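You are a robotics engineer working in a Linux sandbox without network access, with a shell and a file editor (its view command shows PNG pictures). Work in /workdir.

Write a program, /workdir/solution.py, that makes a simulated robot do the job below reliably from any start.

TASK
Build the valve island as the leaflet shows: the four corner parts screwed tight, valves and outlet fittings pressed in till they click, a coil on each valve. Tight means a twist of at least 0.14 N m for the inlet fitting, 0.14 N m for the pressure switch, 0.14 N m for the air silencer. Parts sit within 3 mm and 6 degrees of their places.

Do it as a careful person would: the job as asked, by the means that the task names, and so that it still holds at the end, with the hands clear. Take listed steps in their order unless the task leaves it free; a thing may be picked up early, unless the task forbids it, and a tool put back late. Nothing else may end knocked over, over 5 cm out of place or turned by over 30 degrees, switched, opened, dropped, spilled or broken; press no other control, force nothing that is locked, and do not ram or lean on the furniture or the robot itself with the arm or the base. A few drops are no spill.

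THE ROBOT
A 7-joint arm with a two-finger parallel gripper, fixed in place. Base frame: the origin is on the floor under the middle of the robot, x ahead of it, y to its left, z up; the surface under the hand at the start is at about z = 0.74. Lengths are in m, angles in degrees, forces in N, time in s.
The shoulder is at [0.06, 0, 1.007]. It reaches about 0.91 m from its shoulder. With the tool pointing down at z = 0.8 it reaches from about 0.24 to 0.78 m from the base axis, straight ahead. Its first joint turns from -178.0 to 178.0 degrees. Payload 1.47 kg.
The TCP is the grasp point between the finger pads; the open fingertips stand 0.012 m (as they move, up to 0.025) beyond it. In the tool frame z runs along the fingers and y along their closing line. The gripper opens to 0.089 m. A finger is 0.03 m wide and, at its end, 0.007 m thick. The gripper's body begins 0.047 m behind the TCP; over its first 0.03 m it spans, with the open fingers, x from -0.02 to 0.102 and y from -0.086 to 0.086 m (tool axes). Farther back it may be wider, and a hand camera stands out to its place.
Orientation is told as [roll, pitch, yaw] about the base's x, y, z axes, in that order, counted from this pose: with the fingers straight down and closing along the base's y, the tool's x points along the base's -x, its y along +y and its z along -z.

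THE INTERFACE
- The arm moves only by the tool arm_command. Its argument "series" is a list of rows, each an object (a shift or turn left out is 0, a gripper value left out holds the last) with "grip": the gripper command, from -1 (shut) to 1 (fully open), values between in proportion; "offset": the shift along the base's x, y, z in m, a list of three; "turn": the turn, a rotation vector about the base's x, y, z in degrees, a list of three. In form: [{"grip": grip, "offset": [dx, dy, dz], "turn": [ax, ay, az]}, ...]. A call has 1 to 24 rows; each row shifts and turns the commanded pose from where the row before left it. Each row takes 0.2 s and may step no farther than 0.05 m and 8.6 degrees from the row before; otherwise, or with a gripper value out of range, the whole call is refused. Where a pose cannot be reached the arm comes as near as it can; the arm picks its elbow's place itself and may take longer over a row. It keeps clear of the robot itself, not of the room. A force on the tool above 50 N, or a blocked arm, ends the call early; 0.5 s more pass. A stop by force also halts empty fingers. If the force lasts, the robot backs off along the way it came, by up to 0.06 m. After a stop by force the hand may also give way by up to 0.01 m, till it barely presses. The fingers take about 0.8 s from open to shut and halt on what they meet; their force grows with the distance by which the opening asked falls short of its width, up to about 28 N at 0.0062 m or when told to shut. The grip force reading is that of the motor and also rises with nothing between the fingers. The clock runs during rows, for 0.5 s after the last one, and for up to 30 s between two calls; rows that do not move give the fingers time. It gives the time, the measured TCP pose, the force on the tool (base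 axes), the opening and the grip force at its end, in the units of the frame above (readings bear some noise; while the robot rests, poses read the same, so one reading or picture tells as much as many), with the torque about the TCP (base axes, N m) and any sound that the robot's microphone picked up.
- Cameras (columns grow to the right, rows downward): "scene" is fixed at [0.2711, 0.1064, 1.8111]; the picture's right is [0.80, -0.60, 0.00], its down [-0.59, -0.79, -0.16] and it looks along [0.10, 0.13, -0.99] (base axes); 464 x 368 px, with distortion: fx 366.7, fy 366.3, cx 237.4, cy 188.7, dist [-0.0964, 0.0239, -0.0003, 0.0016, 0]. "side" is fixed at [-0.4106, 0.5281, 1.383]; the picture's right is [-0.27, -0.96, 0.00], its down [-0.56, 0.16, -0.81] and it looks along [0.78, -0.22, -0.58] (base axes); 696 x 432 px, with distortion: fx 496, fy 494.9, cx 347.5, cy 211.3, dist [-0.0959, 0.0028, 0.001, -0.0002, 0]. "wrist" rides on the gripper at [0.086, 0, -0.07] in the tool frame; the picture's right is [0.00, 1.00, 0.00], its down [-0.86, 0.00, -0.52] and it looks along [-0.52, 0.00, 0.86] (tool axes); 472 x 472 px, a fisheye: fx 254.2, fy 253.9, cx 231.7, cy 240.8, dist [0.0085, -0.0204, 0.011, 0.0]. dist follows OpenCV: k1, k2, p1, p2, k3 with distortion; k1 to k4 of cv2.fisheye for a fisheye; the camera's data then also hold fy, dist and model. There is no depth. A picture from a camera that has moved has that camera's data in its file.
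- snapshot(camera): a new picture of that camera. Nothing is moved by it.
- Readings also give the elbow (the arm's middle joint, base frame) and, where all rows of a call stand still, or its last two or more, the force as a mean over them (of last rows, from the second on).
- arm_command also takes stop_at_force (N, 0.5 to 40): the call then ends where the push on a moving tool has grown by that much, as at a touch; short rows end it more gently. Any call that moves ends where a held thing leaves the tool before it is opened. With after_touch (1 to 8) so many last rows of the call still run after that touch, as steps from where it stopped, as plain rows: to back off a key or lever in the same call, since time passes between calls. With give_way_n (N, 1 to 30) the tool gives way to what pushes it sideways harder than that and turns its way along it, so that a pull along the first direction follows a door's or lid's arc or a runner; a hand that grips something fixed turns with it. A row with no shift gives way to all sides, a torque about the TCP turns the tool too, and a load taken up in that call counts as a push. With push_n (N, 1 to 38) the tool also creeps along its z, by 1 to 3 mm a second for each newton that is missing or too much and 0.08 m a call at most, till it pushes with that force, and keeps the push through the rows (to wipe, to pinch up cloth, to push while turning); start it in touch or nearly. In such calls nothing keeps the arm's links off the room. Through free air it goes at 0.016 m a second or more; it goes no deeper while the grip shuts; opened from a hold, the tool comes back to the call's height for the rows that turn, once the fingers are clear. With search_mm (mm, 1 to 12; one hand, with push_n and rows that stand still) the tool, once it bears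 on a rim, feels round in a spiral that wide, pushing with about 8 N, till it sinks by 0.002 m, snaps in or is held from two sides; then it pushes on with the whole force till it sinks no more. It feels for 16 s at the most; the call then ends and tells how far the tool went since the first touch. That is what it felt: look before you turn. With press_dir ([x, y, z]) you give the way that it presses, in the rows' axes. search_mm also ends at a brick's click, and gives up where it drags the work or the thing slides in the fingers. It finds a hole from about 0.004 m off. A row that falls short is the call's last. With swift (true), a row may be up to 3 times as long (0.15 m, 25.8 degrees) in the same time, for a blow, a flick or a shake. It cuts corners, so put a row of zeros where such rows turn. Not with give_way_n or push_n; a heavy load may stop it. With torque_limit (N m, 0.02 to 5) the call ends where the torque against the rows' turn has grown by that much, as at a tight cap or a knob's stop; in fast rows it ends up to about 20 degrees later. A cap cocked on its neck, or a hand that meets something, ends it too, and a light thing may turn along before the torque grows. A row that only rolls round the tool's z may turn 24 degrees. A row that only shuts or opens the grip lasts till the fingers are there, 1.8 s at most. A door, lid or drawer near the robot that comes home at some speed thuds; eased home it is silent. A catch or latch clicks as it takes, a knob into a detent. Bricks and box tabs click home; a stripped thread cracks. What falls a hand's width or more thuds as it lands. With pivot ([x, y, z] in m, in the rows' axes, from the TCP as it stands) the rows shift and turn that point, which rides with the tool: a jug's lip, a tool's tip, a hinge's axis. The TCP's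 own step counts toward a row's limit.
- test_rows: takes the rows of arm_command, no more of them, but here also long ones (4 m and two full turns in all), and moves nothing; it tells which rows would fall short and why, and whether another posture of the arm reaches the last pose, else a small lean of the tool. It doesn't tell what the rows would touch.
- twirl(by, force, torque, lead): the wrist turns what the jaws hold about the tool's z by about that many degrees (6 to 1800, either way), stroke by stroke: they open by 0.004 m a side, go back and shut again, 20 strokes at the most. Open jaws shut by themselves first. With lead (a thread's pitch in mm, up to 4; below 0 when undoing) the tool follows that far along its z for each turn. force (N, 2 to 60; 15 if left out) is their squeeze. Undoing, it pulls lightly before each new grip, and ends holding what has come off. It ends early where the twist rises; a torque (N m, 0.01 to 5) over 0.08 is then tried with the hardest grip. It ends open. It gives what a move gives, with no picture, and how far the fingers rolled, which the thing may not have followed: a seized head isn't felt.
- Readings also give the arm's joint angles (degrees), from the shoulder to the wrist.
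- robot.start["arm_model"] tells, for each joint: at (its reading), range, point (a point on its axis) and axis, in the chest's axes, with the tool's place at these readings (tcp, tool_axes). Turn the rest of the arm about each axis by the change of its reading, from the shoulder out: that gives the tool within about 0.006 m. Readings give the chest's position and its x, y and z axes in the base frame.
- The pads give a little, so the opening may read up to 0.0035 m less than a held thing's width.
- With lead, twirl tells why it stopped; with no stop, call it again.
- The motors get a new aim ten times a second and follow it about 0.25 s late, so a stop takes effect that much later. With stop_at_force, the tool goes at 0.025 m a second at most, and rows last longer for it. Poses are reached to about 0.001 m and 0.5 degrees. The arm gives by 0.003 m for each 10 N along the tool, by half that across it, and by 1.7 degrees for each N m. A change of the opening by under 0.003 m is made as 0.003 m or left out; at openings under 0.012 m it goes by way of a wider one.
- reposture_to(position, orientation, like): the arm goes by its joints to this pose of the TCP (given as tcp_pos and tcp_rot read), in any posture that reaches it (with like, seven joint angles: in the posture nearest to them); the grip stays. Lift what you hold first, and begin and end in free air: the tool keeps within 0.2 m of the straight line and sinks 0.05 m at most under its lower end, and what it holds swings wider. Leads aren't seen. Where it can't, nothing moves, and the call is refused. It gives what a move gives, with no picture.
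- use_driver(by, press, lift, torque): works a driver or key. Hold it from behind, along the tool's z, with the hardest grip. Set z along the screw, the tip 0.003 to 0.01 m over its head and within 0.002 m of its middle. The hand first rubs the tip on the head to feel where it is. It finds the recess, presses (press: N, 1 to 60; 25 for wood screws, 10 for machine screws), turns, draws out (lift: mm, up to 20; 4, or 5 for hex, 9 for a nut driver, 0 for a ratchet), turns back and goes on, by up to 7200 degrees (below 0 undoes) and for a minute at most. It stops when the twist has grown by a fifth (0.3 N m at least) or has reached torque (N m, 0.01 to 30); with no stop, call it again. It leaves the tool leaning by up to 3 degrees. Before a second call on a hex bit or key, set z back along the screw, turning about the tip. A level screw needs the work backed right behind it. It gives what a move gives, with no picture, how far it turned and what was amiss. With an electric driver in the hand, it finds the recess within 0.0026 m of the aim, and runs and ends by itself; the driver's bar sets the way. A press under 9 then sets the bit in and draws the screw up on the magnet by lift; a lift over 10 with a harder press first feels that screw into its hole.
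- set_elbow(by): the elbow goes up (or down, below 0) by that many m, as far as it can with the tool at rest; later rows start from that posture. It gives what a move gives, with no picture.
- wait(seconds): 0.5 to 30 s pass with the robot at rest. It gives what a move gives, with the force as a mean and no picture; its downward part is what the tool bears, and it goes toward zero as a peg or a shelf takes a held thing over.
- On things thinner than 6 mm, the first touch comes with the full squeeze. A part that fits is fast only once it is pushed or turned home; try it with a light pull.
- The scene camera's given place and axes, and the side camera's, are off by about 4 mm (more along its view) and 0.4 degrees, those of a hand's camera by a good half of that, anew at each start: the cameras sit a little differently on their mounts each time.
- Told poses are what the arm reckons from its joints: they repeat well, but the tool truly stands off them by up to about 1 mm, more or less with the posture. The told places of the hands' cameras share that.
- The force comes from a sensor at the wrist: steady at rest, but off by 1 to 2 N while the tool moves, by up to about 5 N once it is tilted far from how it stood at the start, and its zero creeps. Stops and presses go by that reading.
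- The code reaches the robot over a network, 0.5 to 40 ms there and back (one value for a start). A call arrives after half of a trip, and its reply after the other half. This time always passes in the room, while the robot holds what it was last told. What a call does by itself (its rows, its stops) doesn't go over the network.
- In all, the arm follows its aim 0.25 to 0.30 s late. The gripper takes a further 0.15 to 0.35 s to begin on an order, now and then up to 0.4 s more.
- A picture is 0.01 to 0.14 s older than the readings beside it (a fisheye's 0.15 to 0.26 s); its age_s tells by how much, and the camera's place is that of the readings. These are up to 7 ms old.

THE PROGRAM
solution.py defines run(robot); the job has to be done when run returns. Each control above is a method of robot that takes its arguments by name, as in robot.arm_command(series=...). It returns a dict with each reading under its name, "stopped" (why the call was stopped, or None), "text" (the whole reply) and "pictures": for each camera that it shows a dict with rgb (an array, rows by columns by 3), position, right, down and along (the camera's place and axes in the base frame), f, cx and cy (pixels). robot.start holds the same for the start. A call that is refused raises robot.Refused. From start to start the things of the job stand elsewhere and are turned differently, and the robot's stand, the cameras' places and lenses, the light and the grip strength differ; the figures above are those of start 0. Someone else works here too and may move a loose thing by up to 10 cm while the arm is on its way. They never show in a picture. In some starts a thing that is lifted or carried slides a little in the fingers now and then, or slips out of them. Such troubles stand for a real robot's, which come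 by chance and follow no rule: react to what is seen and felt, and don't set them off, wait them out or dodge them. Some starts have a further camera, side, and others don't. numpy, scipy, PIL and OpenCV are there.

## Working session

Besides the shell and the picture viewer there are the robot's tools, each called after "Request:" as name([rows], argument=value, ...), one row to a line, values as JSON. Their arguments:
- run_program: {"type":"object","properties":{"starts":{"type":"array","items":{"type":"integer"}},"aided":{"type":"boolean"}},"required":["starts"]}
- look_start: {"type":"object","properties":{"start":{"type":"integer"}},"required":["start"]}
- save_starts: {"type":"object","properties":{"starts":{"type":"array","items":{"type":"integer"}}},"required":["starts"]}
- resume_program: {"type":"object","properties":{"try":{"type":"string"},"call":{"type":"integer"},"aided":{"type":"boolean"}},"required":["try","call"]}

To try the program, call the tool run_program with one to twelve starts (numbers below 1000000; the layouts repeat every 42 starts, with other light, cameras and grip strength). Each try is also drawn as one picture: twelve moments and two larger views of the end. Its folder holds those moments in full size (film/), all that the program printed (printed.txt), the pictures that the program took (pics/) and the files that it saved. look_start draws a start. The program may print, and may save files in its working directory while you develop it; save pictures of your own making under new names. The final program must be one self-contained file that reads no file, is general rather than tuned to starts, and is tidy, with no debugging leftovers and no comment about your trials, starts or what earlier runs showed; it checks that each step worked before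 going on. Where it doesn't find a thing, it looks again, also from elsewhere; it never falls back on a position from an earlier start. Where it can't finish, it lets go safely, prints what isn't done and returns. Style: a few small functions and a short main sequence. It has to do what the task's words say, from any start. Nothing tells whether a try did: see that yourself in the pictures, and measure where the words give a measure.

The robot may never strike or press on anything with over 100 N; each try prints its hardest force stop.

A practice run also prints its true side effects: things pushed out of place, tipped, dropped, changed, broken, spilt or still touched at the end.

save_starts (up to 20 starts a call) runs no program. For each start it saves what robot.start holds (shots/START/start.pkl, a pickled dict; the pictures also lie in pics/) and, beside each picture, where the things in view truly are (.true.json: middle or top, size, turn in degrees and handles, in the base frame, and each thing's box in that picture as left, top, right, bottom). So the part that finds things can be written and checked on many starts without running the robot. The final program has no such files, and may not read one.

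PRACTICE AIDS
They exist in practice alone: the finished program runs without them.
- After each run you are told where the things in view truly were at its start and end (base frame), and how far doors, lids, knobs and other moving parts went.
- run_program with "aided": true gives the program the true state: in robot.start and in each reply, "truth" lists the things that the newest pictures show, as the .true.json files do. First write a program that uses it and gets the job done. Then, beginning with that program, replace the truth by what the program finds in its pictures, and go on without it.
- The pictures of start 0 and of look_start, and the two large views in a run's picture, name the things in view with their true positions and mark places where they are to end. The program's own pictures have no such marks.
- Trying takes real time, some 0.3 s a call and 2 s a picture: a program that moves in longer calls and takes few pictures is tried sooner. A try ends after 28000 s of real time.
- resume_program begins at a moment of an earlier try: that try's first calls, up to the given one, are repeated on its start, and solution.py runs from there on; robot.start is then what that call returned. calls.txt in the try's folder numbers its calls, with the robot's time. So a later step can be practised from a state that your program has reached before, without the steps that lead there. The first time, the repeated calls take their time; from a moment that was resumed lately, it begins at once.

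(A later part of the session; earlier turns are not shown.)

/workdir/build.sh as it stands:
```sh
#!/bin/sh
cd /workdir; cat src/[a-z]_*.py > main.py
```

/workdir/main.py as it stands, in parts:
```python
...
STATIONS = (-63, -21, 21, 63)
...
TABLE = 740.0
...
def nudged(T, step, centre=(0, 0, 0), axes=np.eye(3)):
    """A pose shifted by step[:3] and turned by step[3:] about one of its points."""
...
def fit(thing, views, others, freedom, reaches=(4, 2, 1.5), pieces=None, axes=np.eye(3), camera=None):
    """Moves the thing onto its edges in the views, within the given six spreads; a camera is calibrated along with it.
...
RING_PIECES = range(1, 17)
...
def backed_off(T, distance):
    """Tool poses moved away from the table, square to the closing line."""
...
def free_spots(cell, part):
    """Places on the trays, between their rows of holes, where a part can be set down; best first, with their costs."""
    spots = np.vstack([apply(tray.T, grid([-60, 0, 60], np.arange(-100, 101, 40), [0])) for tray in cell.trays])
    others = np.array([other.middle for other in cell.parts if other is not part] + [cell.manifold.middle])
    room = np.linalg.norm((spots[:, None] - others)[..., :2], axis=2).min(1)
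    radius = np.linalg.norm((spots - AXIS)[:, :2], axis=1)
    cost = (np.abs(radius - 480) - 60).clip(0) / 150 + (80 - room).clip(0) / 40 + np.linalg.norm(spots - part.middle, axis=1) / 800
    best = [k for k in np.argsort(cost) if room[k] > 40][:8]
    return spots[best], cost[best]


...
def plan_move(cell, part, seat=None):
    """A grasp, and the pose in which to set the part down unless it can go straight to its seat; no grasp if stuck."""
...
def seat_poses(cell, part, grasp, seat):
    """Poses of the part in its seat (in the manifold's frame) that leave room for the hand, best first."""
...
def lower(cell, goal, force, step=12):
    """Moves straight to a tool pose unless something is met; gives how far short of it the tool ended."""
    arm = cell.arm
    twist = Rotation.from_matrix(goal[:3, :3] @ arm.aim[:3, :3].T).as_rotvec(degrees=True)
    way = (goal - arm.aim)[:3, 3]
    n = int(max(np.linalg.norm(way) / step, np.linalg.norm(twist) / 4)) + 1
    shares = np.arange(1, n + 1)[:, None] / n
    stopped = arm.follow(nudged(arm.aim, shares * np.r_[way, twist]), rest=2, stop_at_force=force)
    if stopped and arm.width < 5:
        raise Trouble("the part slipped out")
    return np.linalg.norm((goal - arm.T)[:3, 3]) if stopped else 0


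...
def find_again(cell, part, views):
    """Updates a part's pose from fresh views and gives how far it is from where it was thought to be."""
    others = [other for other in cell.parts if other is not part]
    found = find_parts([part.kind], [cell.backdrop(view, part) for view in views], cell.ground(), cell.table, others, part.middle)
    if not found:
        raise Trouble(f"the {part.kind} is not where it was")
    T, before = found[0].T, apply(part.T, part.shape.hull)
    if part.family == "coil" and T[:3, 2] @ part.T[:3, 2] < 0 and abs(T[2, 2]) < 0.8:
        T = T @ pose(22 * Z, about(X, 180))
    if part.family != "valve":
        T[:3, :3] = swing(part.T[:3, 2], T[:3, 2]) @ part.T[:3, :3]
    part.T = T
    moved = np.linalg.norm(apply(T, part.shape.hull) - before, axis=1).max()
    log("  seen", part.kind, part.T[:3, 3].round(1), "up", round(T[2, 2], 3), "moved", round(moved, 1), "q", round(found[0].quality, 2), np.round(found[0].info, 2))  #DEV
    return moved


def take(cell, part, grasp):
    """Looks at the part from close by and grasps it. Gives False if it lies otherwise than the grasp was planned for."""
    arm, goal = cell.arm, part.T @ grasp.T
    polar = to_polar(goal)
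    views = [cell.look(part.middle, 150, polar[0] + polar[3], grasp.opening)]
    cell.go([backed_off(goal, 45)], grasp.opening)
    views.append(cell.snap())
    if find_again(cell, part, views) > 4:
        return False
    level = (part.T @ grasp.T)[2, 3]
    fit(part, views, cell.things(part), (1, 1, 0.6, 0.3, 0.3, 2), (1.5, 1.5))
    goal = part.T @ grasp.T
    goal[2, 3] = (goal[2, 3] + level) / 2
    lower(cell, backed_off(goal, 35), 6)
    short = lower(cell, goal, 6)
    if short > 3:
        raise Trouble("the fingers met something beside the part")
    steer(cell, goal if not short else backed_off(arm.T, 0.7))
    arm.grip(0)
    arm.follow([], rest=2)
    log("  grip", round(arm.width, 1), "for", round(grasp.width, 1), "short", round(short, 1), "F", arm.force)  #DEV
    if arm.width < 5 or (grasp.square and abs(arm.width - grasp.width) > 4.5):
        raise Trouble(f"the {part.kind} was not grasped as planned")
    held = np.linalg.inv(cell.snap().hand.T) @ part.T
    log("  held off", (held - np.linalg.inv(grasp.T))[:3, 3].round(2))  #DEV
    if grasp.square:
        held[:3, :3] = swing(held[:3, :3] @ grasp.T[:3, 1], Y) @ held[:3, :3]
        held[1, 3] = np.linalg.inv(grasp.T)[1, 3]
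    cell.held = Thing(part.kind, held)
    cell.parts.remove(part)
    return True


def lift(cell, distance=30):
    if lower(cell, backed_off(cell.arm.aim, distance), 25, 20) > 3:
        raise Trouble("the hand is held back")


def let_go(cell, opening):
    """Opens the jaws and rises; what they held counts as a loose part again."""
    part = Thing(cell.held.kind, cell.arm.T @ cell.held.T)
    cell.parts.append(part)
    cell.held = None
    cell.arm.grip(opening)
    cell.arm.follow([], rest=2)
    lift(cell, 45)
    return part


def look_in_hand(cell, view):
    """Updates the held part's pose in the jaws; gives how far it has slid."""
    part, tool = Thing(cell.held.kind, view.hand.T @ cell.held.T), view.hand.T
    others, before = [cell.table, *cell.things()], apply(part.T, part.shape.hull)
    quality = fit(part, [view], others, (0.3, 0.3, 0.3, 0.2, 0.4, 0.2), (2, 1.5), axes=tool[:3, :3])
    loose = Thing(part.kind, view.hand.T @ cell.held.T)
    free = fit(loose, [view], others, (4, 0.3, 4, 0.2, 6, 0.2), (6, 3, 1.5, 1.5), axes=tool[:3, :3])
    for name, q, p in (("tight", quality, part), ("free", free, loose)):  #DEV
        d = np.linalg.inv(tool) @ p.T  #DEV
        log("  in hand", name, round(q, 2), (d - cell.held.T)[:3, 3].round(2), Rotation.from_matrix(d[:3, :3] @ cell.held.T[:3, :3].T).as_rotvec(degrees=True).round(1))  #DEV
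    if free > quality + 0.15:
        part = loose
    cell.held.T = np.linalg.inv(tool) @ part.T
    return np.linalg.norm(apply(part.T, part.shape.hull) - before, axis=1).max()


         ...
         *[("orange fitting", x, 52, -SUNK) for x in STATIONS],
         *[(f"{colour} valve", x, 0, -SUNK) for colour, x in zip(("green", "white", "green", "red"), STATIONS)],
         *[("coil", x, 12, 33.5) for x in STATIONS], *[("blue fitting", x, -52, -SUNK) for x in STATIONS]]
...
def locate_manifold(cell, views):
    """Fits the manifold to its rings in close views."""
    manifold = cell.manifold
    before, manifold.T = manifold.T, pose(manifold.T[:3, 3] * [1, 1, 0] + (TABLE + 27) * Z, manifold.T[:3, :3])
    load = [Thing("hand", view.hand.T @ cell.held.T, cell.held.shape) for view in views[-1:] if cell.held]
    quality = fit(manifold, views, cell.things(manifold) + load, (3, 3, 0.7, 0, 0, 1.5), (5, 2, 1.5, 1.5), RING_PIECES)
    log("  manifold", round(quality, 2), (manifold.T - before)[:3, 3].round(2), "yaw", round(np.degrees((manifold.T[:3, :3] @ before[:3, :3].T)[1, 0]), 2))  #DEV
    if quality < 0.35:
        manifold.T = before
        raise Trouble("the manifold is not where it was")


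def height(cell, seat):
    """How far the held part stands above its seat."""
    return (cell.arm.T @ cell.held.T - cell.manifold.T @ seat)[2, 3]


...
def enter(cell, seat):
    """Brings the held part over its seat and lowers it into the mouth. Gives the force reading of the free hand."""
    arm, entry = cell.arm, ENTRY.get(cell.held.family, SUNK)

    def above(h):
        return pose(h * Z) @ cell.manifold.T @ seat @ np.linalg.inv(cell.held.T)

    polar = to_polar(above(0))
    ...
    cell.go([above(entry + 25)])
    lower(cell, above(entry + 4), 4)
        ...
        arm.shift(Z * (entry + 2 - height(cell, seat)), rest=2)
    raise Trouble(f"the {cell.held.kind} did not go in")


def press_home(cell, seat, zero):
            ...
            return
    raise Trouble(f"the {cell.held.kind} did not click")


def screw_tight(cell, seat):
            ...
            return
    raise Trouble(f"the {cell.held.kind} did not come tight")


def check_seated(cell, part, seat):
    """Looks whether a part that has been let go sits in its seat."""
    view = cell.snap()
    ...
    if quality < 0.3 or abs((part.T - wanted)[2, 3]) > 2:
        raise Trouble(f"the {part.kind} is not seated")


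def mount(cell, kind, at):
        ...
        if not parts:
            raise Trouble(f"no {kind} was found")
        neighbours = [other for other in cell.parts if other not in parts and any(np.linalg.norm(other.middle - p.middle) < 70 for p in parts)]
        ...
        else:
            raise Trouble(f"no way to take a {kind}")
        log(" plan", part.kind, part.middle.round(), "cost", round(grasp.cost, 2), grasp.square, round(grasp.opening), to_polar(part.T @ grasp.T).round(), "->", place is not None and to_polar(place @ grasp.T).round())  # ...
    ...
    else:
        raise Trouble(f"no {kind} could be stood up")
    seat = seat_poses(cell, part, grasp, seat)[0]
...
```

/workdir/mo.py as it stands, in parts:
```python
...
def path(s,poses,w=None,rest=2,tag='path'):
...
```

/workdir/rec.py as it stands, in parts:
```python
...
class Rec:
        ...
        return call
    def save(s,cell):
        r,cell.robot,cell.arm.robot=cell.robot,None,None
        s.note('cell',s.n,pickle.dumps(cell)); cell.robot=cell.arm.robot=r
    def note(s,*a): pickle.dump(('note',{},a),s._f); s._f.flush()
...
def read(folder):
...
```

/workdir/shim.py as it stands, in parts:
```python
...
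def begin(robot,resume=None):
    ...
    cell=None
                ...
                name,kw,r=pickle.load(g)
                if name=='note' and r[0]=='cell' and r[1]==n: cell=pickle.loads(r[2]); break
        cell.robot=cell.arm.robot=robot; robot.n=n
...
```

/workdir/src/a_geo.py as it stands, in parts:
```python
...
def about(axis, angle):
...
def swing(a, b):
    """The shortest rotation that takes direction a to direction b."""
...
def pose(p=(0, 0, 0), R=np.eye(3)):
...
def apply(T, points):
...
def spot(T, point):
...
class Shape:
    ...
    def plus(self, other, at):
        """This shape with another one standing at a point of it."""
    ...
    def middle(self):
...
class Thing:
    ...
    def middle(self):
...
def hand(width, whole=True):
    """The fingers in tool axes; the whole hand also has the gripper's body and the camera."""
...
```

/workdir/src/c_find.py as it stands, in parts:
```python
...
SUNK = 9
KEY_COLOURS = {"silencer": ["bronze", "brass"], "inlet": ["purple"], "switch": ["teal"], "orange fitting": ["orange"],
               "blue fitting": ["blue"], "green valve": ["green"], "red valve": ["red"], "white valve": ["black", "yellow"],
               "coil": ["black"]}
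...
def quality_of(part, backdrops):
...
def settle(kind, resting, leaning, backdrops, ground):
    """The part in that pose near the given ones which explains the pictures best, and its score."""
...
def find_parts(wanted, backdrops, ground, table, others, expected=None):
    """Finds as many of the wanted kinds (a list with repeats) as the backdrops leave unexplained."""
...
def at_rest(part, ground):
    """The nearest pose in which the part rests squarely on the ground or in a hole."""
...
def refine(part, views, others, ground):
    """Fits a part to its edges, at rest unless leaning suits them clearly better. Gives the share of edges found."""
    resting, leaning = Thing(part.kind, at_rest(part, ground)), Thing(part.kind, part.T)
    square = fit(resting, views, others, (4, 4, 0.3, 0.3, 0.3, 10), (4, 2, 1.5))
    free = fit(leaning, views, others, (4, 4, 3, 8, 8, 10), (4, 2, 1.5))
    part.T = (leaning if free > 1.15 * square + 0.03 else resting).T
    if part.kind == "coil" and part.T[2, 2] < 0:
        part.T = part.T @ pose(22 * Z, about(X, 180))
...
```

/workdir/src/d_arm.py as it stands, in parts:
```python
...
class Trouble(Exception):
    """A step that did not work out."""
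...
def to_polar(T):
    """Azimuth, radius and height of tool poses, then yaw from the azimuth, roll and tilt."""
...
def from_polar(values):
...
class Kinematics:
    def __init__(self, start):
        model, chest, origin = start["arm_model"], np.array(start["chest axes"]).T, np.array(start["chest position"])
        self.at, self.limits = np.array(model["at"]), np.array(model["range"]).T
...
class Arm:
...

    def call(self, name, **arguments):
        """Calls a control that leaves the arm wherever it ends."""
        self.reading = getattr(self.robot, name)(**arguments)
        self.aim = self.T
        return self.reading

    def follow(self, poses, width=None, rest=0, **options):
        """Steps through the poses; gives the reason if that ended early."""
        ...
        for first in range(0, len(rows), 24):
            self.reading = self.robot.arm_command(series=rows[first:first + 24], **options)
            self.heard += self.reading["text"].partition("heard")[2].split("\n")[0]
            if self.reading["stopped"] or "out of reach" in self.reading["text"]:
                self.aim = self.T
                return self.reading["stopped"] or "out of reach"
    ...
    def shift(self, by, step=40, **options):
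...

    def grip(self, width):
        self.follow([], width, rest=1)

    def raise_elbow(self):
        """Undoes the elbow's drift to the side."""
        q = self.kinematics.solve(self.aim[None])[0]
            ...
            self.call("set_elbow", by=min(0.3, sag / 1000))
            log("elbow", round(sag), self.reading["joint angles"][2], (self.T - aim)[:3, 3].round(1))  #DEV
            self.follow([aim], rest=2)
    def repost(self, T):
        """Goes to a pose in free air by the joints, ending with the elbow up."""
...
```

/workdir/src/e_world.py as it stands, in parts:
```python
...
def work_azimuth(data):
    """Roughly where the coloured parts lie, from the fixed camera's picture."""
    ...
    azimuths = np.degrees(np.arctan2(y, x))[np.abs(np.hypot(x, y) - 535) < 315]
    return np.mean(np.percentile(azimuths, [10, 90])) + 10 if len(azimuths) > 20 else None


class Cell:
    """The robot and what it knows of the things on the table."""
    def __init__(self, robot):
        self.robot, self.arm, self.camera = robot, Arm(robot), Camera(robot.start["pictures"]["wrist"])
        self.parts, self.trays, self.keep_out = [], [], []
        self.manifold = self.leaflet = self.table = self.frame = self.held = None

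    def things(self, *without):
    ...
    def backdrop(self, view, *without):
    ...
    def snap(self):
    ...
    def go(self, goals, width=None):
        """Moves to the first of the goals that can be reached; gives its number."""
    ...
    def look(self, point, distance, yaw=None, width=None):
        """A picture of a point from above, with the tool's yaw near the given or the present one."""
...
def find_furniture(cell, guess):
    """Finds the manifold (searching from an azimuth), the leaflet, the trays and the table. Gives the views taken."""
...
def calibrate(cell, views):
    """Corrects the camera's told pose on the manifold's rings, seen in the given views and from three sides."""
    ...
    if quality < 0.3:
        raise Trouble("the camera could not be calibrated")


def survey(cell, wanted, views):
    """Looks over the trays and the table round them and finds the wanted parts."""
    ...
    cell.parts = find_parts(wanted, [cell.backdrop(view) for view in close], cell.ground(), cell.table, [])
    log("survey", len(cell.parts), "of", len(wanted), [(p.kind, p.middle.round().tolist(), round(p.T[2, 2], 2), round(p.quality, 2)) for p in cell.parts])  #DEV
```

```bash
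cd /workdir; python3 - <<'EOF'
import re
def sub(path,a,b):
    s=open(path).read(); assert s.count(a)==1,(path,a,s.count(a)); open(path,'w').write(s.replace(a,b))
sub('src/c_find.py','''    resting, leaning = Thing(part.kind, at_rest(part, ground)), Thing(part.kind, part.T)
    square = fit(resting, views, others, (4, 4, 0.3, 0.3, 0.3, 10), (4, 2, 1.5))
    free = fit(leaning, views, others, (4, 4, 3, 8, 8, 10), (4, 2, 1.5))
    part.T = (leaning if free > 1.15 * square + 0.03 else resting).T
''','''    leaning = Thing(part.kind, part.T)
    free = fit(leaning, views, others, (4, 4, 3, 8, 8, 10), (4, 2, 1.5))
    rests = [at_rest(part, ground), at_rest(leaning, ground)]
    rests = [Thing(part.kind, T) for T in rests[:1 + (np.abs(rests[0] - rests[1]).max() > 1)]]
    square, k = max((fit(rest, views, others, (4, 4, 0.3, 0.3, 0.3, 10), (4, 2, 1.5)), k) for k, rest in enumerate(rests))
    part.T = (leaning if free > 1.15 * square + 0.03 else rests[k]).T
''')
sub('src/d_arm.py','''        self.reading = getattr(self.robot, name)(**arguments)
        self.aim = self.T
        return self.reading
''','''        self.send(name, **arguments)
        self.aim = self.T
        return self.reading["stopped"] or ""
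''')
sub('src/d_arm.py','''    def call(self, name, **arguments):
''','''    def send(self, name, **arguments):
        self.reading = getattr(self.robot, name)(**arguments)
        self.heard += self.reading["text"].partition("heard")[2].split("\\n")[0]
        if "left the tool" in (self.reading["stopped"] or ""):
            self.aim = self.T
            raise Trouble("the part slipped out of the jaws")

    def call(self, name, **arguments):
''')
sub('src/d_arm.py','''            self.reading = self.robot.arm_command(series=rows[first:first + 24], **options)
            self.heard += self.reading["text"].partition("heard")[2].split("\\n")[0]
''','''            self.send("arm_command", series=rows[first:first + 24], **options)
''')
sub('src/d_arm.py','''    def raise_elbow(self):
''','''    def push(self, force, twist=0.0):
        """Presses along the tool and yields to the sides; a twist to and fro lets a chamfer find its way."""
        swings = (0, 0, 0, 0, 0, 0, 1, 1, -1, -1, -1, -1, 1, 1, 0, 0) if twist else (0,) * 10
        self.call("arm_command", series=[{"turn": [0, 0, twist * k]} for k in swings], push_n=force, give_way_n=1)

    def raise_elbow(self):
''')
EOF
cat > src/g_job.py <<'EOF'


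# ---------------------------------------------------------------- taking and setting down

def lower(cell, goal, force, step=12):
    """Moves straight to a tool pose unless something is met; gives how far short of it the tool ended."""
    arm = cell.arm
    twist = Rotation.from_matrix(goal[:3, :3] @ arm.aim[:3, :3].T).as_rotvec(degrees=True)
    way = (goal - arm.aim)[:3, 3]
    n = int(max(np.linalg.norm(way) / step, np.linalg.norm(twist) / 4)) + 1
    shares = np.arange(1, n + 1)[:, None] / n
    stopped = arm.follow(nudged(arm.aim, shares * np.r_[way, twist]), rest=2, stop_at_force=force)
    return np.linalg.norm((goal - arm.T)[:3, 3]) if stopped else 0


def find_again(cell, part, views):
    """Updates a part's pose from fresh views and gives how far it is from where it was thought to be."""
    backdrops, ground = [cell.backdrop(view, part) for view in views], cell.ground()
    found = find_parts([part.kind], backdrops, ground, cell.table, [other for other in cell.parts if other is not part], part.middle)
    if not found:
        raise Trouble(f"the {part.kind} is not where it was")
    unmoved = Thing(part.kind, part.T)
    edges = [refine(option, views, backdrops[0].things, ground) for option in (unmoved, found[0])]
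    keep = edges[0] > 0.9 * edges[1] and quality_of(unmoved, backdrops) > 0.85 * quality_of(found[0], backdrops)
    T, before = (unmoved if keep else found[0]).T, apply(part.T, part.shape.hull)
    if part.family == "coil" and T[:3, 2] @ part.T[:3, 2] < 0 and abs(T[2, 2]) < 0.8:
        T = T @ pose(22 * Z, about(X, 180))
    if part.family != "valve":
        T[:3, :3] = swing(part.T[:3, 2], T[:3, 2]) @ part.T[:3, :3]
    part.T = T
    moved = np.linalg.norm(apply(T, part.shape.hull) - before, axis=1).max()
    log("  seen", part.kind, part.T[:3, 3].round(1), "up", round(T[2, 2], 3), "moved", round(moved, 1), "keep", keep, "q", np.round([quality_of(unmoved, backdrops), quality_of(found[0], backdrops)], 2), np.round(unmoved.info, 2), np.round(found[0].info, 2))  #DEV
    return moved


def take(cell, part, grasp):
    """Looks at the part from close by and grasps it. Gives False if it lies otherwise than the grasp was planned for."""
    arm, goal = cell.arm, part.T @ grasp.T
    polar = to_polar(goal)
    views = [cell.look(part.middle, 150, polar[0] + polar[3], grasp.opening)]
    cell.go([backed_off(goal, 45)], grasp.opening)
    views.append(cell.snap())
    if find_again(cell, part, views) > 4:
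        return False
    level = (part.T @ grasp.T)[2, 3]
    fit(part, views, cell.things(part), (1, 1, 0.6, 0.3, 0.3, 2), (1.5, 1.5))
    goal = part.T @ grasp.T
    goal[2, 3] = (goal[2, 3] + level) / 2
    arm.settle()
    lower(cell, backed_off(goal, 35), 6)
    short = lower(cell, goal, 6)
    if short > 3:
        raise Trouble("the fingers met something beside the part")
    if short:
        arm.follow([backed_off(arm.aim, 0.7)])
    arm.grip(0)
    arm.follow([], rest=2)
    log("  grip", round(arm.width, 1), "for", round(grasp.width, 1), "short", round(short, 1), "F", arm.force)  #DEV
    if arm.width < 5 or (grasp.square and abs(arm.width - grasp.width) > 4.5):
        arm.grip(grasp.opening)
        raise Trouble(f"the {part.kind} was not grasped as planned")
    held = np.linalg.inv(cell.snap().hand.T) @ part.T
    log("  held off", (held - np.linalg.inv(grasp.T))[:3, 3].round(2))  #DEV
    if grasp.square:
        held[:3, :3] = swing(held[:3, :3] @ grasp.T[:3, 1], Y) @ held[:3, :3]
        held[1, 3] = np.linalg.inv(grasp.T)[1, 3]
    cell.held, cell.taken_from = Thing(part.kind, held), (part.T, grasp)
    cell.parts.remove(part)
    return True


def lift(cell, distance=30):
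    if lower(cell, backed_off(cell.arm.aim, distance), 25, 20) > 3:
        raise Trouble("the hand is held back")


def let_go(cell, opening):
    """Opens the jaws and rises; what they held counts as a loose part again."""
    part = Thing(cell.held.kind, cell.arm.T @ cell.held.T)
    cell.parts.append(part)
    cell.held = None
    cell.arm.grip(opening)
    cell.arm.follow([], rest=2)
    lift(cell, 45)
    return part


def look_in_hand(cell, view):
    """Updates the held part's pose in the jaws; gives how far it has slid."""
    part, tool = Thing(cell.held.kind, view.hand.T @ cell.held.T), view.hand.T
    others, before = [cell.table, *cell.things()], apply(part.T, part.shape.hull)
    quality = fit(part, [view], others, (0.3, 0.3, 0.3, 0.2, 0.4, 0.2), (2, 1.5), axes=tool[:3, :3])
    loose = Thing(part.kind, view.hand.T @ cell.held.T)
    free = fit(loose, [view], others, (4, 0.3, 4, 0.2, 6, 0.2), (6, 3, 1.5, 1.5), axes=tool[:3, :3])
    d = [np.linalg.inv(tool) @ p.T for p in (part, loose)]  #DEV
    log("  in hand", *[x for q, d in zip((quality, free), d) for x in (round(q, 2), (d - cell.held.T)[:3, 3].round(1), Rotation.from_matrix(d[:3, :3] @ cell.held.T[:3, :3].T).as_rotvec(degrees=True)[1].round(1))])  #DEV
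    if free > quality + 0.2:
        part = loose
    cell.held.T = np.linalg.inv(tool) @ part.T
    return np.linalg.norm(apply(part.T, part.shape.hull) - before, axis=1).max()


def set_down(cell, T, grasp):
    """Carries the held part to a pose on a tray or the table and leaves it there."""
    cell.go([backed_off(T @ np.linalg.inv(cell.held.T), 22)])
    if grasp.square:
        look_in_hand(cell, cell.snap())
    goal = T @ np.linalg.inv(cell.held.T)
    cell.arm.settle()
    if not lower(cell, pose(4 * Z) @ goal, 4):
        lower(cell, pose(-12 * Z) @ cell.arm.aim, 3, 0.8)
    log("  set down", (cell.arm.T - goal)[:3, 3].round(1), "F", cell.arm.force)  #DEV
    part = let_go(cell, grasp.opening)
    part.T = at_rest(part, cell.ground())


# ---------------------------------------------------------------- mounting

# In the leaflet's order: the kind of part and the place of its lower end in the manifold's frame.
SEATS = [("silencer", -113, 40, -SUNK), ("silencer", 113, 40, -SUNK), ("inlet", -113, -40, -SUNK), ("switch", 113, -40, -SUNK),
         *[("orange fitting", x, 52, -SUNK) for x in STATIONS],
         *[(f"{colour} valve", x, 0, -SUNK) for colour, x in zip(("green", "white", "green", "red"), STATIONS)],
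         *[("coil", x, 12, 33.5) for x in STATIONS], *[("blue fitting", x, -52, -SUNK) for x in STATIONS]]

# By family: how high over its seat a part first touches, how high it stands at most once it is in, the push and the twist.
ENTRY = {"fitting": (8, 5, 5, 5), "valve": (9, 7.3, 11, 0.5), "coil": (26.5, 3, 5, 5)}
THREAD_ENTRY = (9, 7, 5, 5)


def locate_manifold(cell, views):
    """Fits the manifold to its rings in close views."""
    manifold = cell.manifold
    before, manifold.T = manifold.T, pose(manifold.T[:3, 3] * [1, 1, 0] + (TABLE + 27) * Z, manifold.T[:3, :3])
    load = [Thing("hand", view.hand.T @ cell.held.T, cell.held.shape) for view in views[-1:] if cell.held]
    quality = fit(manifold, views, cell.things(manifold) + load, (3, 3, 0.7, 0, 0, 1.5), (5, 2, 1.5, 1.5), RING_PIECES)
    log("  manifold", round(quality, 2), (manifold.T - before)[:3, 3].round(2), "yaw", round(np.degrees((manifold.T[:3, :3] @ before[:3, :3].T)[1, 0]), 2))  #DEV
    if quality < 0.4:
        manifold.T = before
        raise Trouble("the manifold is not where it was")


def off_seat(cell, T, seat):
    return (T - cell.manifold.T @ seat)[:3, 3]


def height(cell, seat):
    """How far the held part stands above its seat."""
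    return off_seat(cell, cell.arm.T @ cell.held.T, seat)[2]


def is_in(cell, part, seat):
    """Whether a part already stands in the mouth of a seat."""
    x, y, z = off_seat(cell, part.T, seat)
    return part.T[2, 2] > 0.99 and np.hypot(x, y) < 3 and z < ENTRY.get(part.family, THREAD_ENTRY)[1]


def state(cell, seat):  #DEV
    R = cell.arm.T[:3, :3]  #DEV
    return f"h {height(cell, seat):.2f} off {(R.T @ (cell.arm.T @ cell.held.T - cell.manifold.T @ seat)[:3, 3])[:2].round(2)} F {(R.T @ cell.arm.force).round(1)} {cell.arm.heard}"  #DEV


def enter(cell, seat):
    """Brings the held part over its seat and lets it slide into the mouth."""
    arm, (touch, inside, force, twist) = cell.arm, ENTRY.get(cell.held.family, THREAD_ENTRY)

    def above(h):
        return pose(h * Z) @ cell.manifold.T @ seat @ np.linalg.inv(cell.held.T)

    polar = to_polar(above(0))
    locate_manifold(cell, [cell.look(spot(cell.manifold.T, seat[:3, 3] * [0.7, 0.7, 0]), 165, polar[0] + polar[3])])
    cell.go([above(touch + 25)])
    lower(cell, above(touch + 5), 4)
    for offset in (0, 0), (0, 0), (-1.8, 0), (1.8, 0), (0, 1.5), (0, -1.5), (-3.6, 0), (3.6, 0):
        view = cell.snap()
        locate_manifold(cell, [view])
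        look_in_hand(cell, view)
        arm.settle()
        lower(cell, above(touch + 2) @ pose([*offset, 0]), 4)
        log("  over", offset, state(cell, seat))  #DEV
        arm.push(force, twist)
        log("  pushed", state(cell, seat))  #DEV
        if inside < height(cell, seat) < touch - 1:
            arm.push(force + 3, twist)
            log("  again", state(cell, seat))  #DEV
        if height(cell, seat) < inside:
            return
        arm.shift(Z * (touch + 5 - height(cell, seat)), rest=2)
    raise Trouble(f"the {cell.held.kind} did not go in")


def press_home(cell, seat):
    for force in (12, 17, 22, 27, 32, 38):
        cell.arm.push(force)
        log("  press", force, state(cell, seat))  #DEV
        if "snap" in cell.arm.heard or "click" in cell.arm.heard:
            cell.arm.push(2)
            log("  eased", state(cell, seat))  #DEV
            return
    raise Trouble(f"the {cell.held.kind} did not click")


def screw_tight(cell, seat):
    for _ in range(4):
        stopped = cell.arm.call("twirl", by=1800, force=20, torque=0.2, lead=2.0)
        log("  twirl", state(cell, seat), cell.arm.reading["joint angles"][6], cell.arm.reading["text"].split("chest axes")[1].split("\n")[1:])  #DEV
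        if "torque" in stopped:
            return
    raise Trouble(f"the {cell.held.kind} did not come tight")


def check_seated(cell, part, seat):
    """Looks whether a part that has been let go sits in its seat."""
    view = cell.snap()
    locate_manifold(cell, [view])
    wanted = cell.manifold.T @ seat
    part.T = wanted
    quality = fit(part, [view], [cell.table, *cell.things(part)], (0.3, 0.3, 4, 0.5, 0.5, 0.5), (5, 2, 1.5))
    log("  seated", round(quality, 2), (part.T - wanted)[:3, 3].round(2))  #DEV
    if quality < 0.2 or abs((part.T - wanted)[2, 3]) > 2.5:
        raise Trouble(f"the {part.kind} is not seated")


def fetch(cell, kind, seat):
    """Grasps a part of a kind by its top, first standing it up on a tray or clearing its neighbours where need be."""
    for _ in range(12):
        parts = sorted((part for part in cell.parts if part.kind == kind), key=lambda p: (not is_in(cell, p, seat), -round(p.T[2, 2], 1)))
        if not parts:
            raise Trouble(f"no {kind} was found")
        neighbours = [other for other in cell.parts if other not in parts and any(np.linalg.norm(other.middle - p.middle) < 70 for p in parts)]
        for part in parts + neighbours:
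            grasp, place = plan_move(cell, part, seat if part in parts else None)
            if grasp:
                break
        else:
            raise Trouble(f"no way to take a {kind}")
        log(" plan", part.kind, part.middle.round(), "up", round(part.T[2, 2], 2), "cost", round(grasp.cost, 2), grasp.square, round(grasp.opening), to_polar(part.T @ grasp.T).round(), "->", place is not None and to_polar(place @ grasp.T).round())  #DEV
        if take(cell, part, grasp):
            if place is None:
                return part, grasp
            lift(cell)
            set_down(cell, place, grasp)
    raise Trouble(f"no {kind} could be stood up")


def mount(cell, kind, at):
    """Mounts a part of a kind at a place of the manifold."""
    seat = pose(at)
    part, grasp = fetch(cell, kind, seat)
    cell.arm.heard = ""
    if not is_in(cell, part, seat):
        lift(cell)
        seat = seat_poses(cell, part, grasp, seat)[0]
        enter(cell, seat)
    cell.taken_from = None
    if part.family in ("valve", "fitting"):
        press_home(cell, seat)
    elif part.family != "coil":
        screw_tight(cell, seat)
    part = let_go(cell, grasp.width + 7)
    check_seated(cell, part, seat)
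    cell.parts.remove(part)
    cell.manifold.shape = cell.manifold.shape.plus(part.shape, at)


# ---------------------------------------------------------------- the job


def free_hand(cell):
    """Puts back what the hand still holds, opens it and lifts it clear."""
    arm = cell.arm
    if cell.held and arm.width > 5:
        try:
            if cell.taken_from:
                lift(cell, 15)
                set_down(cell, *cell.taken_from)
        except Trouble:
            if cell.held and arm.width > 5:
                lower(cell, pose(-100 * Z) @ arm.aim, 3, 5)
    if cell.held:
        arm.grip(arm.width + 8)
    cell.held = None
    lower(cell, backed_off(arm.aim, max(0, 870 - arm.aim[2, 3])), 25, 20)


def look_round(cell, wanted):
    """Finds the furniture and the wanted parts."""
    arm = cell.arm
    if cell.calibrated:
        views = find_furniture(cell, to_polar(cell.manifold.T)[0])
    else:
        azimuth = work_azimuth(cell.robot.snapshot(camera="scene")["pictures"]["scene"])
        arm.shift(Z * max(0, 1070 - arm.T[2, 3]))
        arm.repost(from_polar([azimuth, 410, 1090, 90, 0, 0]))
        views = find_furniture(cell, azimuth)
        calibrate(cell, views)
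    survey(cell, wanted, views)


def build(cell, left):
    """Mounts the parts one by one, striking them off the list; after a mishap it looks round anew and tries again."""
    mishaps, known = 0, bool(cell.parts)
    while left and mishaps < 6:
        try:
            if not known:
                free_hand(cell)
                look_round(cell, [kind for kind, *_ in left])
            cell.robot.save(cell, left)  #DEV
            log("MOUNT", left[0])  #DEV
            mount(cell, left[0][0], left[0][1:])
            left.pop(0)
            mishaps, known = 0, True
        except (Trouble, cell.robot.Refused) as trouble:
            print(f"Looking round again: {trouble}.")
            log("TROUBLE", trouble)  #DEV
            mishaps, known = mishaps + 1, False


def run(robot):
    cell, left = Cell(robot), list(SEATS)
    build(cell, left)
    free_hand(cell)
    print("Not done: " + ", ".join(kind for kind, *_ in left) if left else "The valve island is built.")
EOF
python3 - <<'EOF'
def sub(path,a,b):
    s=open(path).read(); assert s.count(a)==1,(path,a,s.count(a)); open(path,'w').write(s.replace(a,b))
sub('/workdir/src/d_arm.py','''    def grip(self, width):
''','''    def settle(self):
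        """In free air: takes half of the difference between the measured pose and the aim as lasting."""
        twist = Rotation.from_matrix(self.T[:3, :3] @ self.aim[:3, :3].T).as_rotvec(degrees=True)
        self.aim = nudged(self.aim, np.r_[(self.T - self.aim)[:3, 3], twist] / 2)

    def grip(self, width):
''')
sub('/workdir/src/e_world.py','''self.frame = self.held = None
''','''self.frame = self.held = self.taken_from = None
        self.calibrated = False
''')
sub('/workdir/src/e_world.py','''        raise Trouble("the camera could not be calibrated")
''','''        raise Trouble("the camera could not be calibrated")
    cell.calibrated = True
''')
sub('/workdir/src/e_world.py','''    return np.mean(np.percentile(azimuths, [10, 90])) + 10 if len(azimuths) > 20 else None
''','''    if len(azimuths) < 20:
        raise Trouble("no parts show in the fixed camera's picture")
    return np.mean(np.percentile(azimuths, [10, 90])) + 10
''')
sub('/workdir/rec.py','''    def save(s,cell):''','''    def save(s,cell,left=None):''')
sub('/workdir/rec.py','''s.note('cell',s.n,pickle.dumps(cell));''','''s.note('cell',s.n,pickle.dumps(cell),list(left or []));''')
sub('/workdir/shim.py','''cell=pickle.loads(r[2]); break''','''cell=pickle.loads(r[2]); cell.left=r[3] if len(r)>3 else None; break''')
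sub('/workdir/src/e_world.py','''[(p.kind, p.middle.round().tolist(), round(p.T[2, 2], 2), round(p.quality, 2)) for p in cell.parts])''','''"; ".join(f"{p.kind} {p.middle.round().astype(int).tolist()} {p.T[2, 2]:.2f} q{p.quality:.2f}" for p in cell.parts if p.T[2, 2] < 0.99 or p.quality < 0.45))''')
EOF
./build.sh
cat > solution.py <<'EOF'
import sys; sys.path.insert(0,'/workdir')
from shim import *
import json
def run(robot):
    resume=json.load(open('/workdir/resume.json')) if robot.start['t']>0 else None
    robot,cell,log=begin(robot,resume); t0=time.time()
    try:
        if cell: build(cell,cell.left); free_hand(cell); print('left',len(cell.left))
        else: main.run(robot)
    except Exception: log(traceback.format_exc()); print(traceback.format_exc()[-400:])
    print('t',robot.t,'real',round(time.time()-t0),'cpu',round(time.process_time()))
EOF
cat > show.sh <<'EOF'
#!/bin/sh
# show.sh run_start [from [to]] : log lines between call numbers
awk -v a=${2:-0} -v b=${3:-999999} '{n=substr($1,2)+0} substr($0,1,1)!="[" || (n>=a && n<=b)' /workdir/runs/$1/log.txt | sed 's/  */ /g; s/\[ /[/g; s/ \]/]/g' | cut -c1-${W:-230}
EOF
chmod +x show.sh; python3 -c "import main"; (sleep 200; top -b -n 1 | head -16 > /tmp/top.txt) > /dev/null 2>&1 &
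```

```text
(no output)
```

Request:
run_program(starts=[0,5,7])

```text
start 0: the program ran to its end; ended at 2126 s after 856 calls; force stops 0; side effects: none; picture: runs/016_start0/film.png
truly, at the start (base frame, m): valve manifold middle [0.379, 0.348, 0.753], turned -148.0 degrees; solenoid coil middle [0.071, 0.52, 0.767], turned 82.0 degrees; solenoid coil middle [0.225, 0.526, 0.767], turned -1.0 degrees; solenoid coil middle [0.128, 0.465, 0.767], turned 120.0 degrees; solenoid coil middle [0.183, 0.433, 0.767], turned -171.0 degrees; air valve middle [0.171, 0.68, 0.781], turned -45.0 degrees; outlet fitting middle [0.493, 0.153, 0.761], turned -45.0 degrees; outlet fitting middle [0.554, 0.0, 0.747], turned 67.0 degrees; air valve middle [0.337, 0.501, 0.774], turned -34.0 degrees; outlet fitting middle [0.535, 0.111, 0.761], turned -45.0 degrees; outlet fitting middle [0.532, 0.27, 0.747], turned 45.0 degrees; air valve middle [0.214, 0.638, 0.781], turned -45.0 degrees; outlet fitting middle [0.578, 0.068, 0.761], turned -45.0 degrees; outlet fitting middle [0.468, 0.087, 0.747], turned 115.0 degrees; air valve middle [0.299, 0.553, 0.781], turned -45.0 degrees; outlet fitting middle [0.62, 0.026, 0.761], turned -45.0 degrees
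truly, at the end (base frame, m): valve manifold middle [0.379, 0.348, 0.753], turned -148.0 degrees; solenoid coil middle [0.333, 0.304, 0.812], turned 158.0 degrees; solenoid coil middle [0.439, 0.371, 0.812], turned -147.0 degrees; solenoid coil middle [0.368, 0.326, 0.812], turned -135.0 degrees; solenoid coil middle [0.404, 0.349, 0.812], turned 42.0 degrees; air valve middle [0.361, 0.337, 0.793], turned -148.0 degrees; outlet fitting middle [0.334, 0.381, 0.773], turned 12.0 degrees; outlet fitting middle [0.46, 0.338, 0.773], turned -162.0 degrees; air valve middle [0.397, 0.359, 0.793], turned -148.0 degrees; outlet fitting middle [0.369, 0.403, 0.773], turned -10.0 degrees; outlet fitting middle [0.425, 0.315, 0.773], turned -164.0 degrees; air valve middle [0.432, 0.382, 0.793], turned -148.0 degrees; outlet fitting middle [0.405, 0.425, 0.773], turned 100.0 degrees; outlet fitting middle [0.354, 0.27, 0.773], turned -160.0 degrees; air valve middle [0.326, 0.314, 0.793], turned -148.0 degrees; outlet fitting middle [0.298, 0.358, 0.773], turned 163.0 degrees
Looking round again: no way to take a orange fitting.
The valve island is built.
t 2126.2 real 2242 cpu 581

start 5: the program ran to its end; ended at 1713 s after 669 calls; force stops 0; side effects: none; picture: runs/016_start5/film.png
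truly, at the start (base frame, m): valve manifold middle [0.41, 0.375, 0.753], turned -46.0 degrees; solenoid coil middle [0.11, 0.429, 0.767], turned -89.0 degrees; solenoid coil middle [-0.004, 0.485, 0.751], turned 133.0 degrees; solenoid coil middle [0.12, 0.518, 0.767], turned 148.0 degrees; solenoid coil middle [0.207, 0.347, 0.751], turned 134.0 degrees; air valve middle [0.136, 0.645, 0.781], turned -45.0 degrees; outlet fitting middle [0.408, 0.064, 0.747], turned -172.0 degrees; outlet fitting middle [0.497, 0.155, 0.761], turned -44.0 degrees; air valve middle [0.221, 0.56, 0.781], turned -45.0 degrees; outlet fitting middle [0.505, 0.246, 0.747], turned 64.0 degrees; outlet fitting middle [0.54, 0.113, 0.761], turned -44.0 degrees; air valve middle [0.178, 0.602, 0.781], turned -45.0 degrees; outlet fitting middle [0.541, 0.028, 0.761], turned -44.0 degrees; outlet fitting middle [0.583, 0.071, 0.761], turned -44.0 degrees; air valve middle [0.263, 0.518, 0.781], turned -45.0 degrees; outlet fitting middle [0.519, -0.043, 0.747], turned -84.0 degrees
truly, at the end (base frame, m): valve manifold middle [0.41, 0.375, 0.753], turned -46.0 degrees; solenoid coil middle [0.404, 0.399, 0.812], turned -133.0 degrees; solenoid coil middle [-0.004, 0.485, 0.751], turned 133.0 degrees; solenoid coil middle [0.374, 0.429, 0.812], turned 115.0 degrees; solenoid coil middle [0.305, 0.349, 0.751], turned 33.0 degrees; air valve middle [0.366, 0.42, 0.793], turned -46.0 degrees; outlet fitting middle [0.408, 0.064, 0.747], turned -172.0 degrees; outlet fitting middle [0.491, 0.365, 0.773], turned -149.0 degrees; air valve middle [0.396, 0.39, 0.793], turned -46.0 degrees; outlet fitting middle [0.505, 0.246, 0.747], turned 64.0 degrees; outlet fitting middle [0.462,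 0.395, 0.773], turned -150.0 degrees; air valve middle [0.425, 0.36, 0.793], turned -46.0 degrees; outlet fitting middle [0.541, 0.028, 0.761], turned -44.0 degrees; outlet fitting middle [0.433, 0.426, 0.773], turned -20.0 degrees; air valve middle [0.454, 0.329, 0.793], turned -46.0 degrees; outlet fitting middle [0.519, -0.043, 0.747], turned -84.0 degrees
Looking round again: the coil was not grasped as planned.
Looking round again: the fingers met something beside the part.
Looking round again: the fingers met something beside the part.
Looking round again: the fingers met something beside the part.
Looking round again: the fingers met something beside the part.
Looking round again: the fingers met something beside the part.
Not done: coil, coil, blue fitting, blue fitting, blue fitting, blue fitting
t 1712.8 real 1809 cpu 507

start 7: the program ran to its end; ended at 1917 s after 756 calls; force stops 0; side effects: none; picture: runs/016_start7/film.png
truly, at the start (base frame, m): valve manifold middle [0.372, 0.444, 0.753], turned 36.0 degrees; solenoid coil middle [0.07, 0.631, 0.767], turned 24.0 degrees; solenoid coil middle [0.371, 0.661, 0.751], turned 107.0 degrees; solenoid coil middle [0.109, 0.492, 0.751], turned 26.0 degrees; solenoid coil middle [0.198, 0.609, 0.767], turned 170.0 degrees; air valve middle [0.136, 0.786, 0.781], turned -45.0 degrees; outlet fitting middle [0.458, 0.259, 0.761], turned -45.0 degrees; outlet fitting middle [0.5, 0.302, 0.761], turned -45.0 degrees; air valve middle [0.289, 0.584, 0.751], turned 55.0 degrees; outlet fitting middle [0.5, 0.217, 0.761], turned -45.0 degrees; outlet fitting middle [0.542, 0.259, 0.761], turned -45.0 degrees; air valve middle [0.178, 0.744, 0.781], turned -45.0 degrees; outlet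 fitting middle [0.542, 0.175, 0.761], turned -45.0 degrees; outlet fitting middle [0.539, 0.083, 0.747], turned -57.0 degrees; air valve middle [0.183, 0.476, 0.753], turned -66.0 degrees; outlet fitting middle [0.496, 0.126, 0.747], turned 4.0 degrees
truly, at the end (base frame, m): valve manifold middle [0.372, 0.444, 0.753], turned 36.0 degrees; solenoid coil middle [0.348, 0.442, 0.812], turned 58.0 degrees; solenoid coil middle [0.383, 0.466, 0.812], turned 46.0 degrees; solenoid coil middle [0.491, 0.549, 0.751], turned -171.0 degrees; solenoid coil middle [0.314, 0.418, 0.812], turned -122.0 degrees; air valve middle [0.321, 0.407, 0.793], turned 36.0 degrees; outlet fitting middle [0.458, 0.259, 0.761], turned -45.0 degrees; outlet fitting middle [0.359, 0.499, 0.773], turned -107.0 degrees; air valve middle [0.355, 0.432, 0.793], turned 36.0 degrees; outlet fitting middle [0.5, 0.217, 0.761], turned -45.0 degrees; outlet fitting middle [0.325, 0.474, 0.773], turned -63.0 degrees; air valve middle [0.389, 0.457, 0.793], turned 36.0 degrees; outlet fitting middle [0.542, 0.175, 0.761], turned -45.0 degrees; outlet fitting middle [0.393, 0.523, 0.773], turned 43.0 degrees; air valve middle [0.422, 0.481, 0.793], turned 36.0 degrees; outlet fitting middle [0.496, 0.126, 0.747], turned 4.0 degrees
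Looking round again: the coil did not go in.
Looking round again: the manifold was not found.
Looking round again: the manifold was not found.
Looking round again: the coil is not seated.
Looking round again: the manifold was not found.
Looking round again: the manifold was not found.
Not done: coil, blue fitting, blue fitting, blue fitting, blue fitting
t 1916.6 real 2023 cpu 506
```

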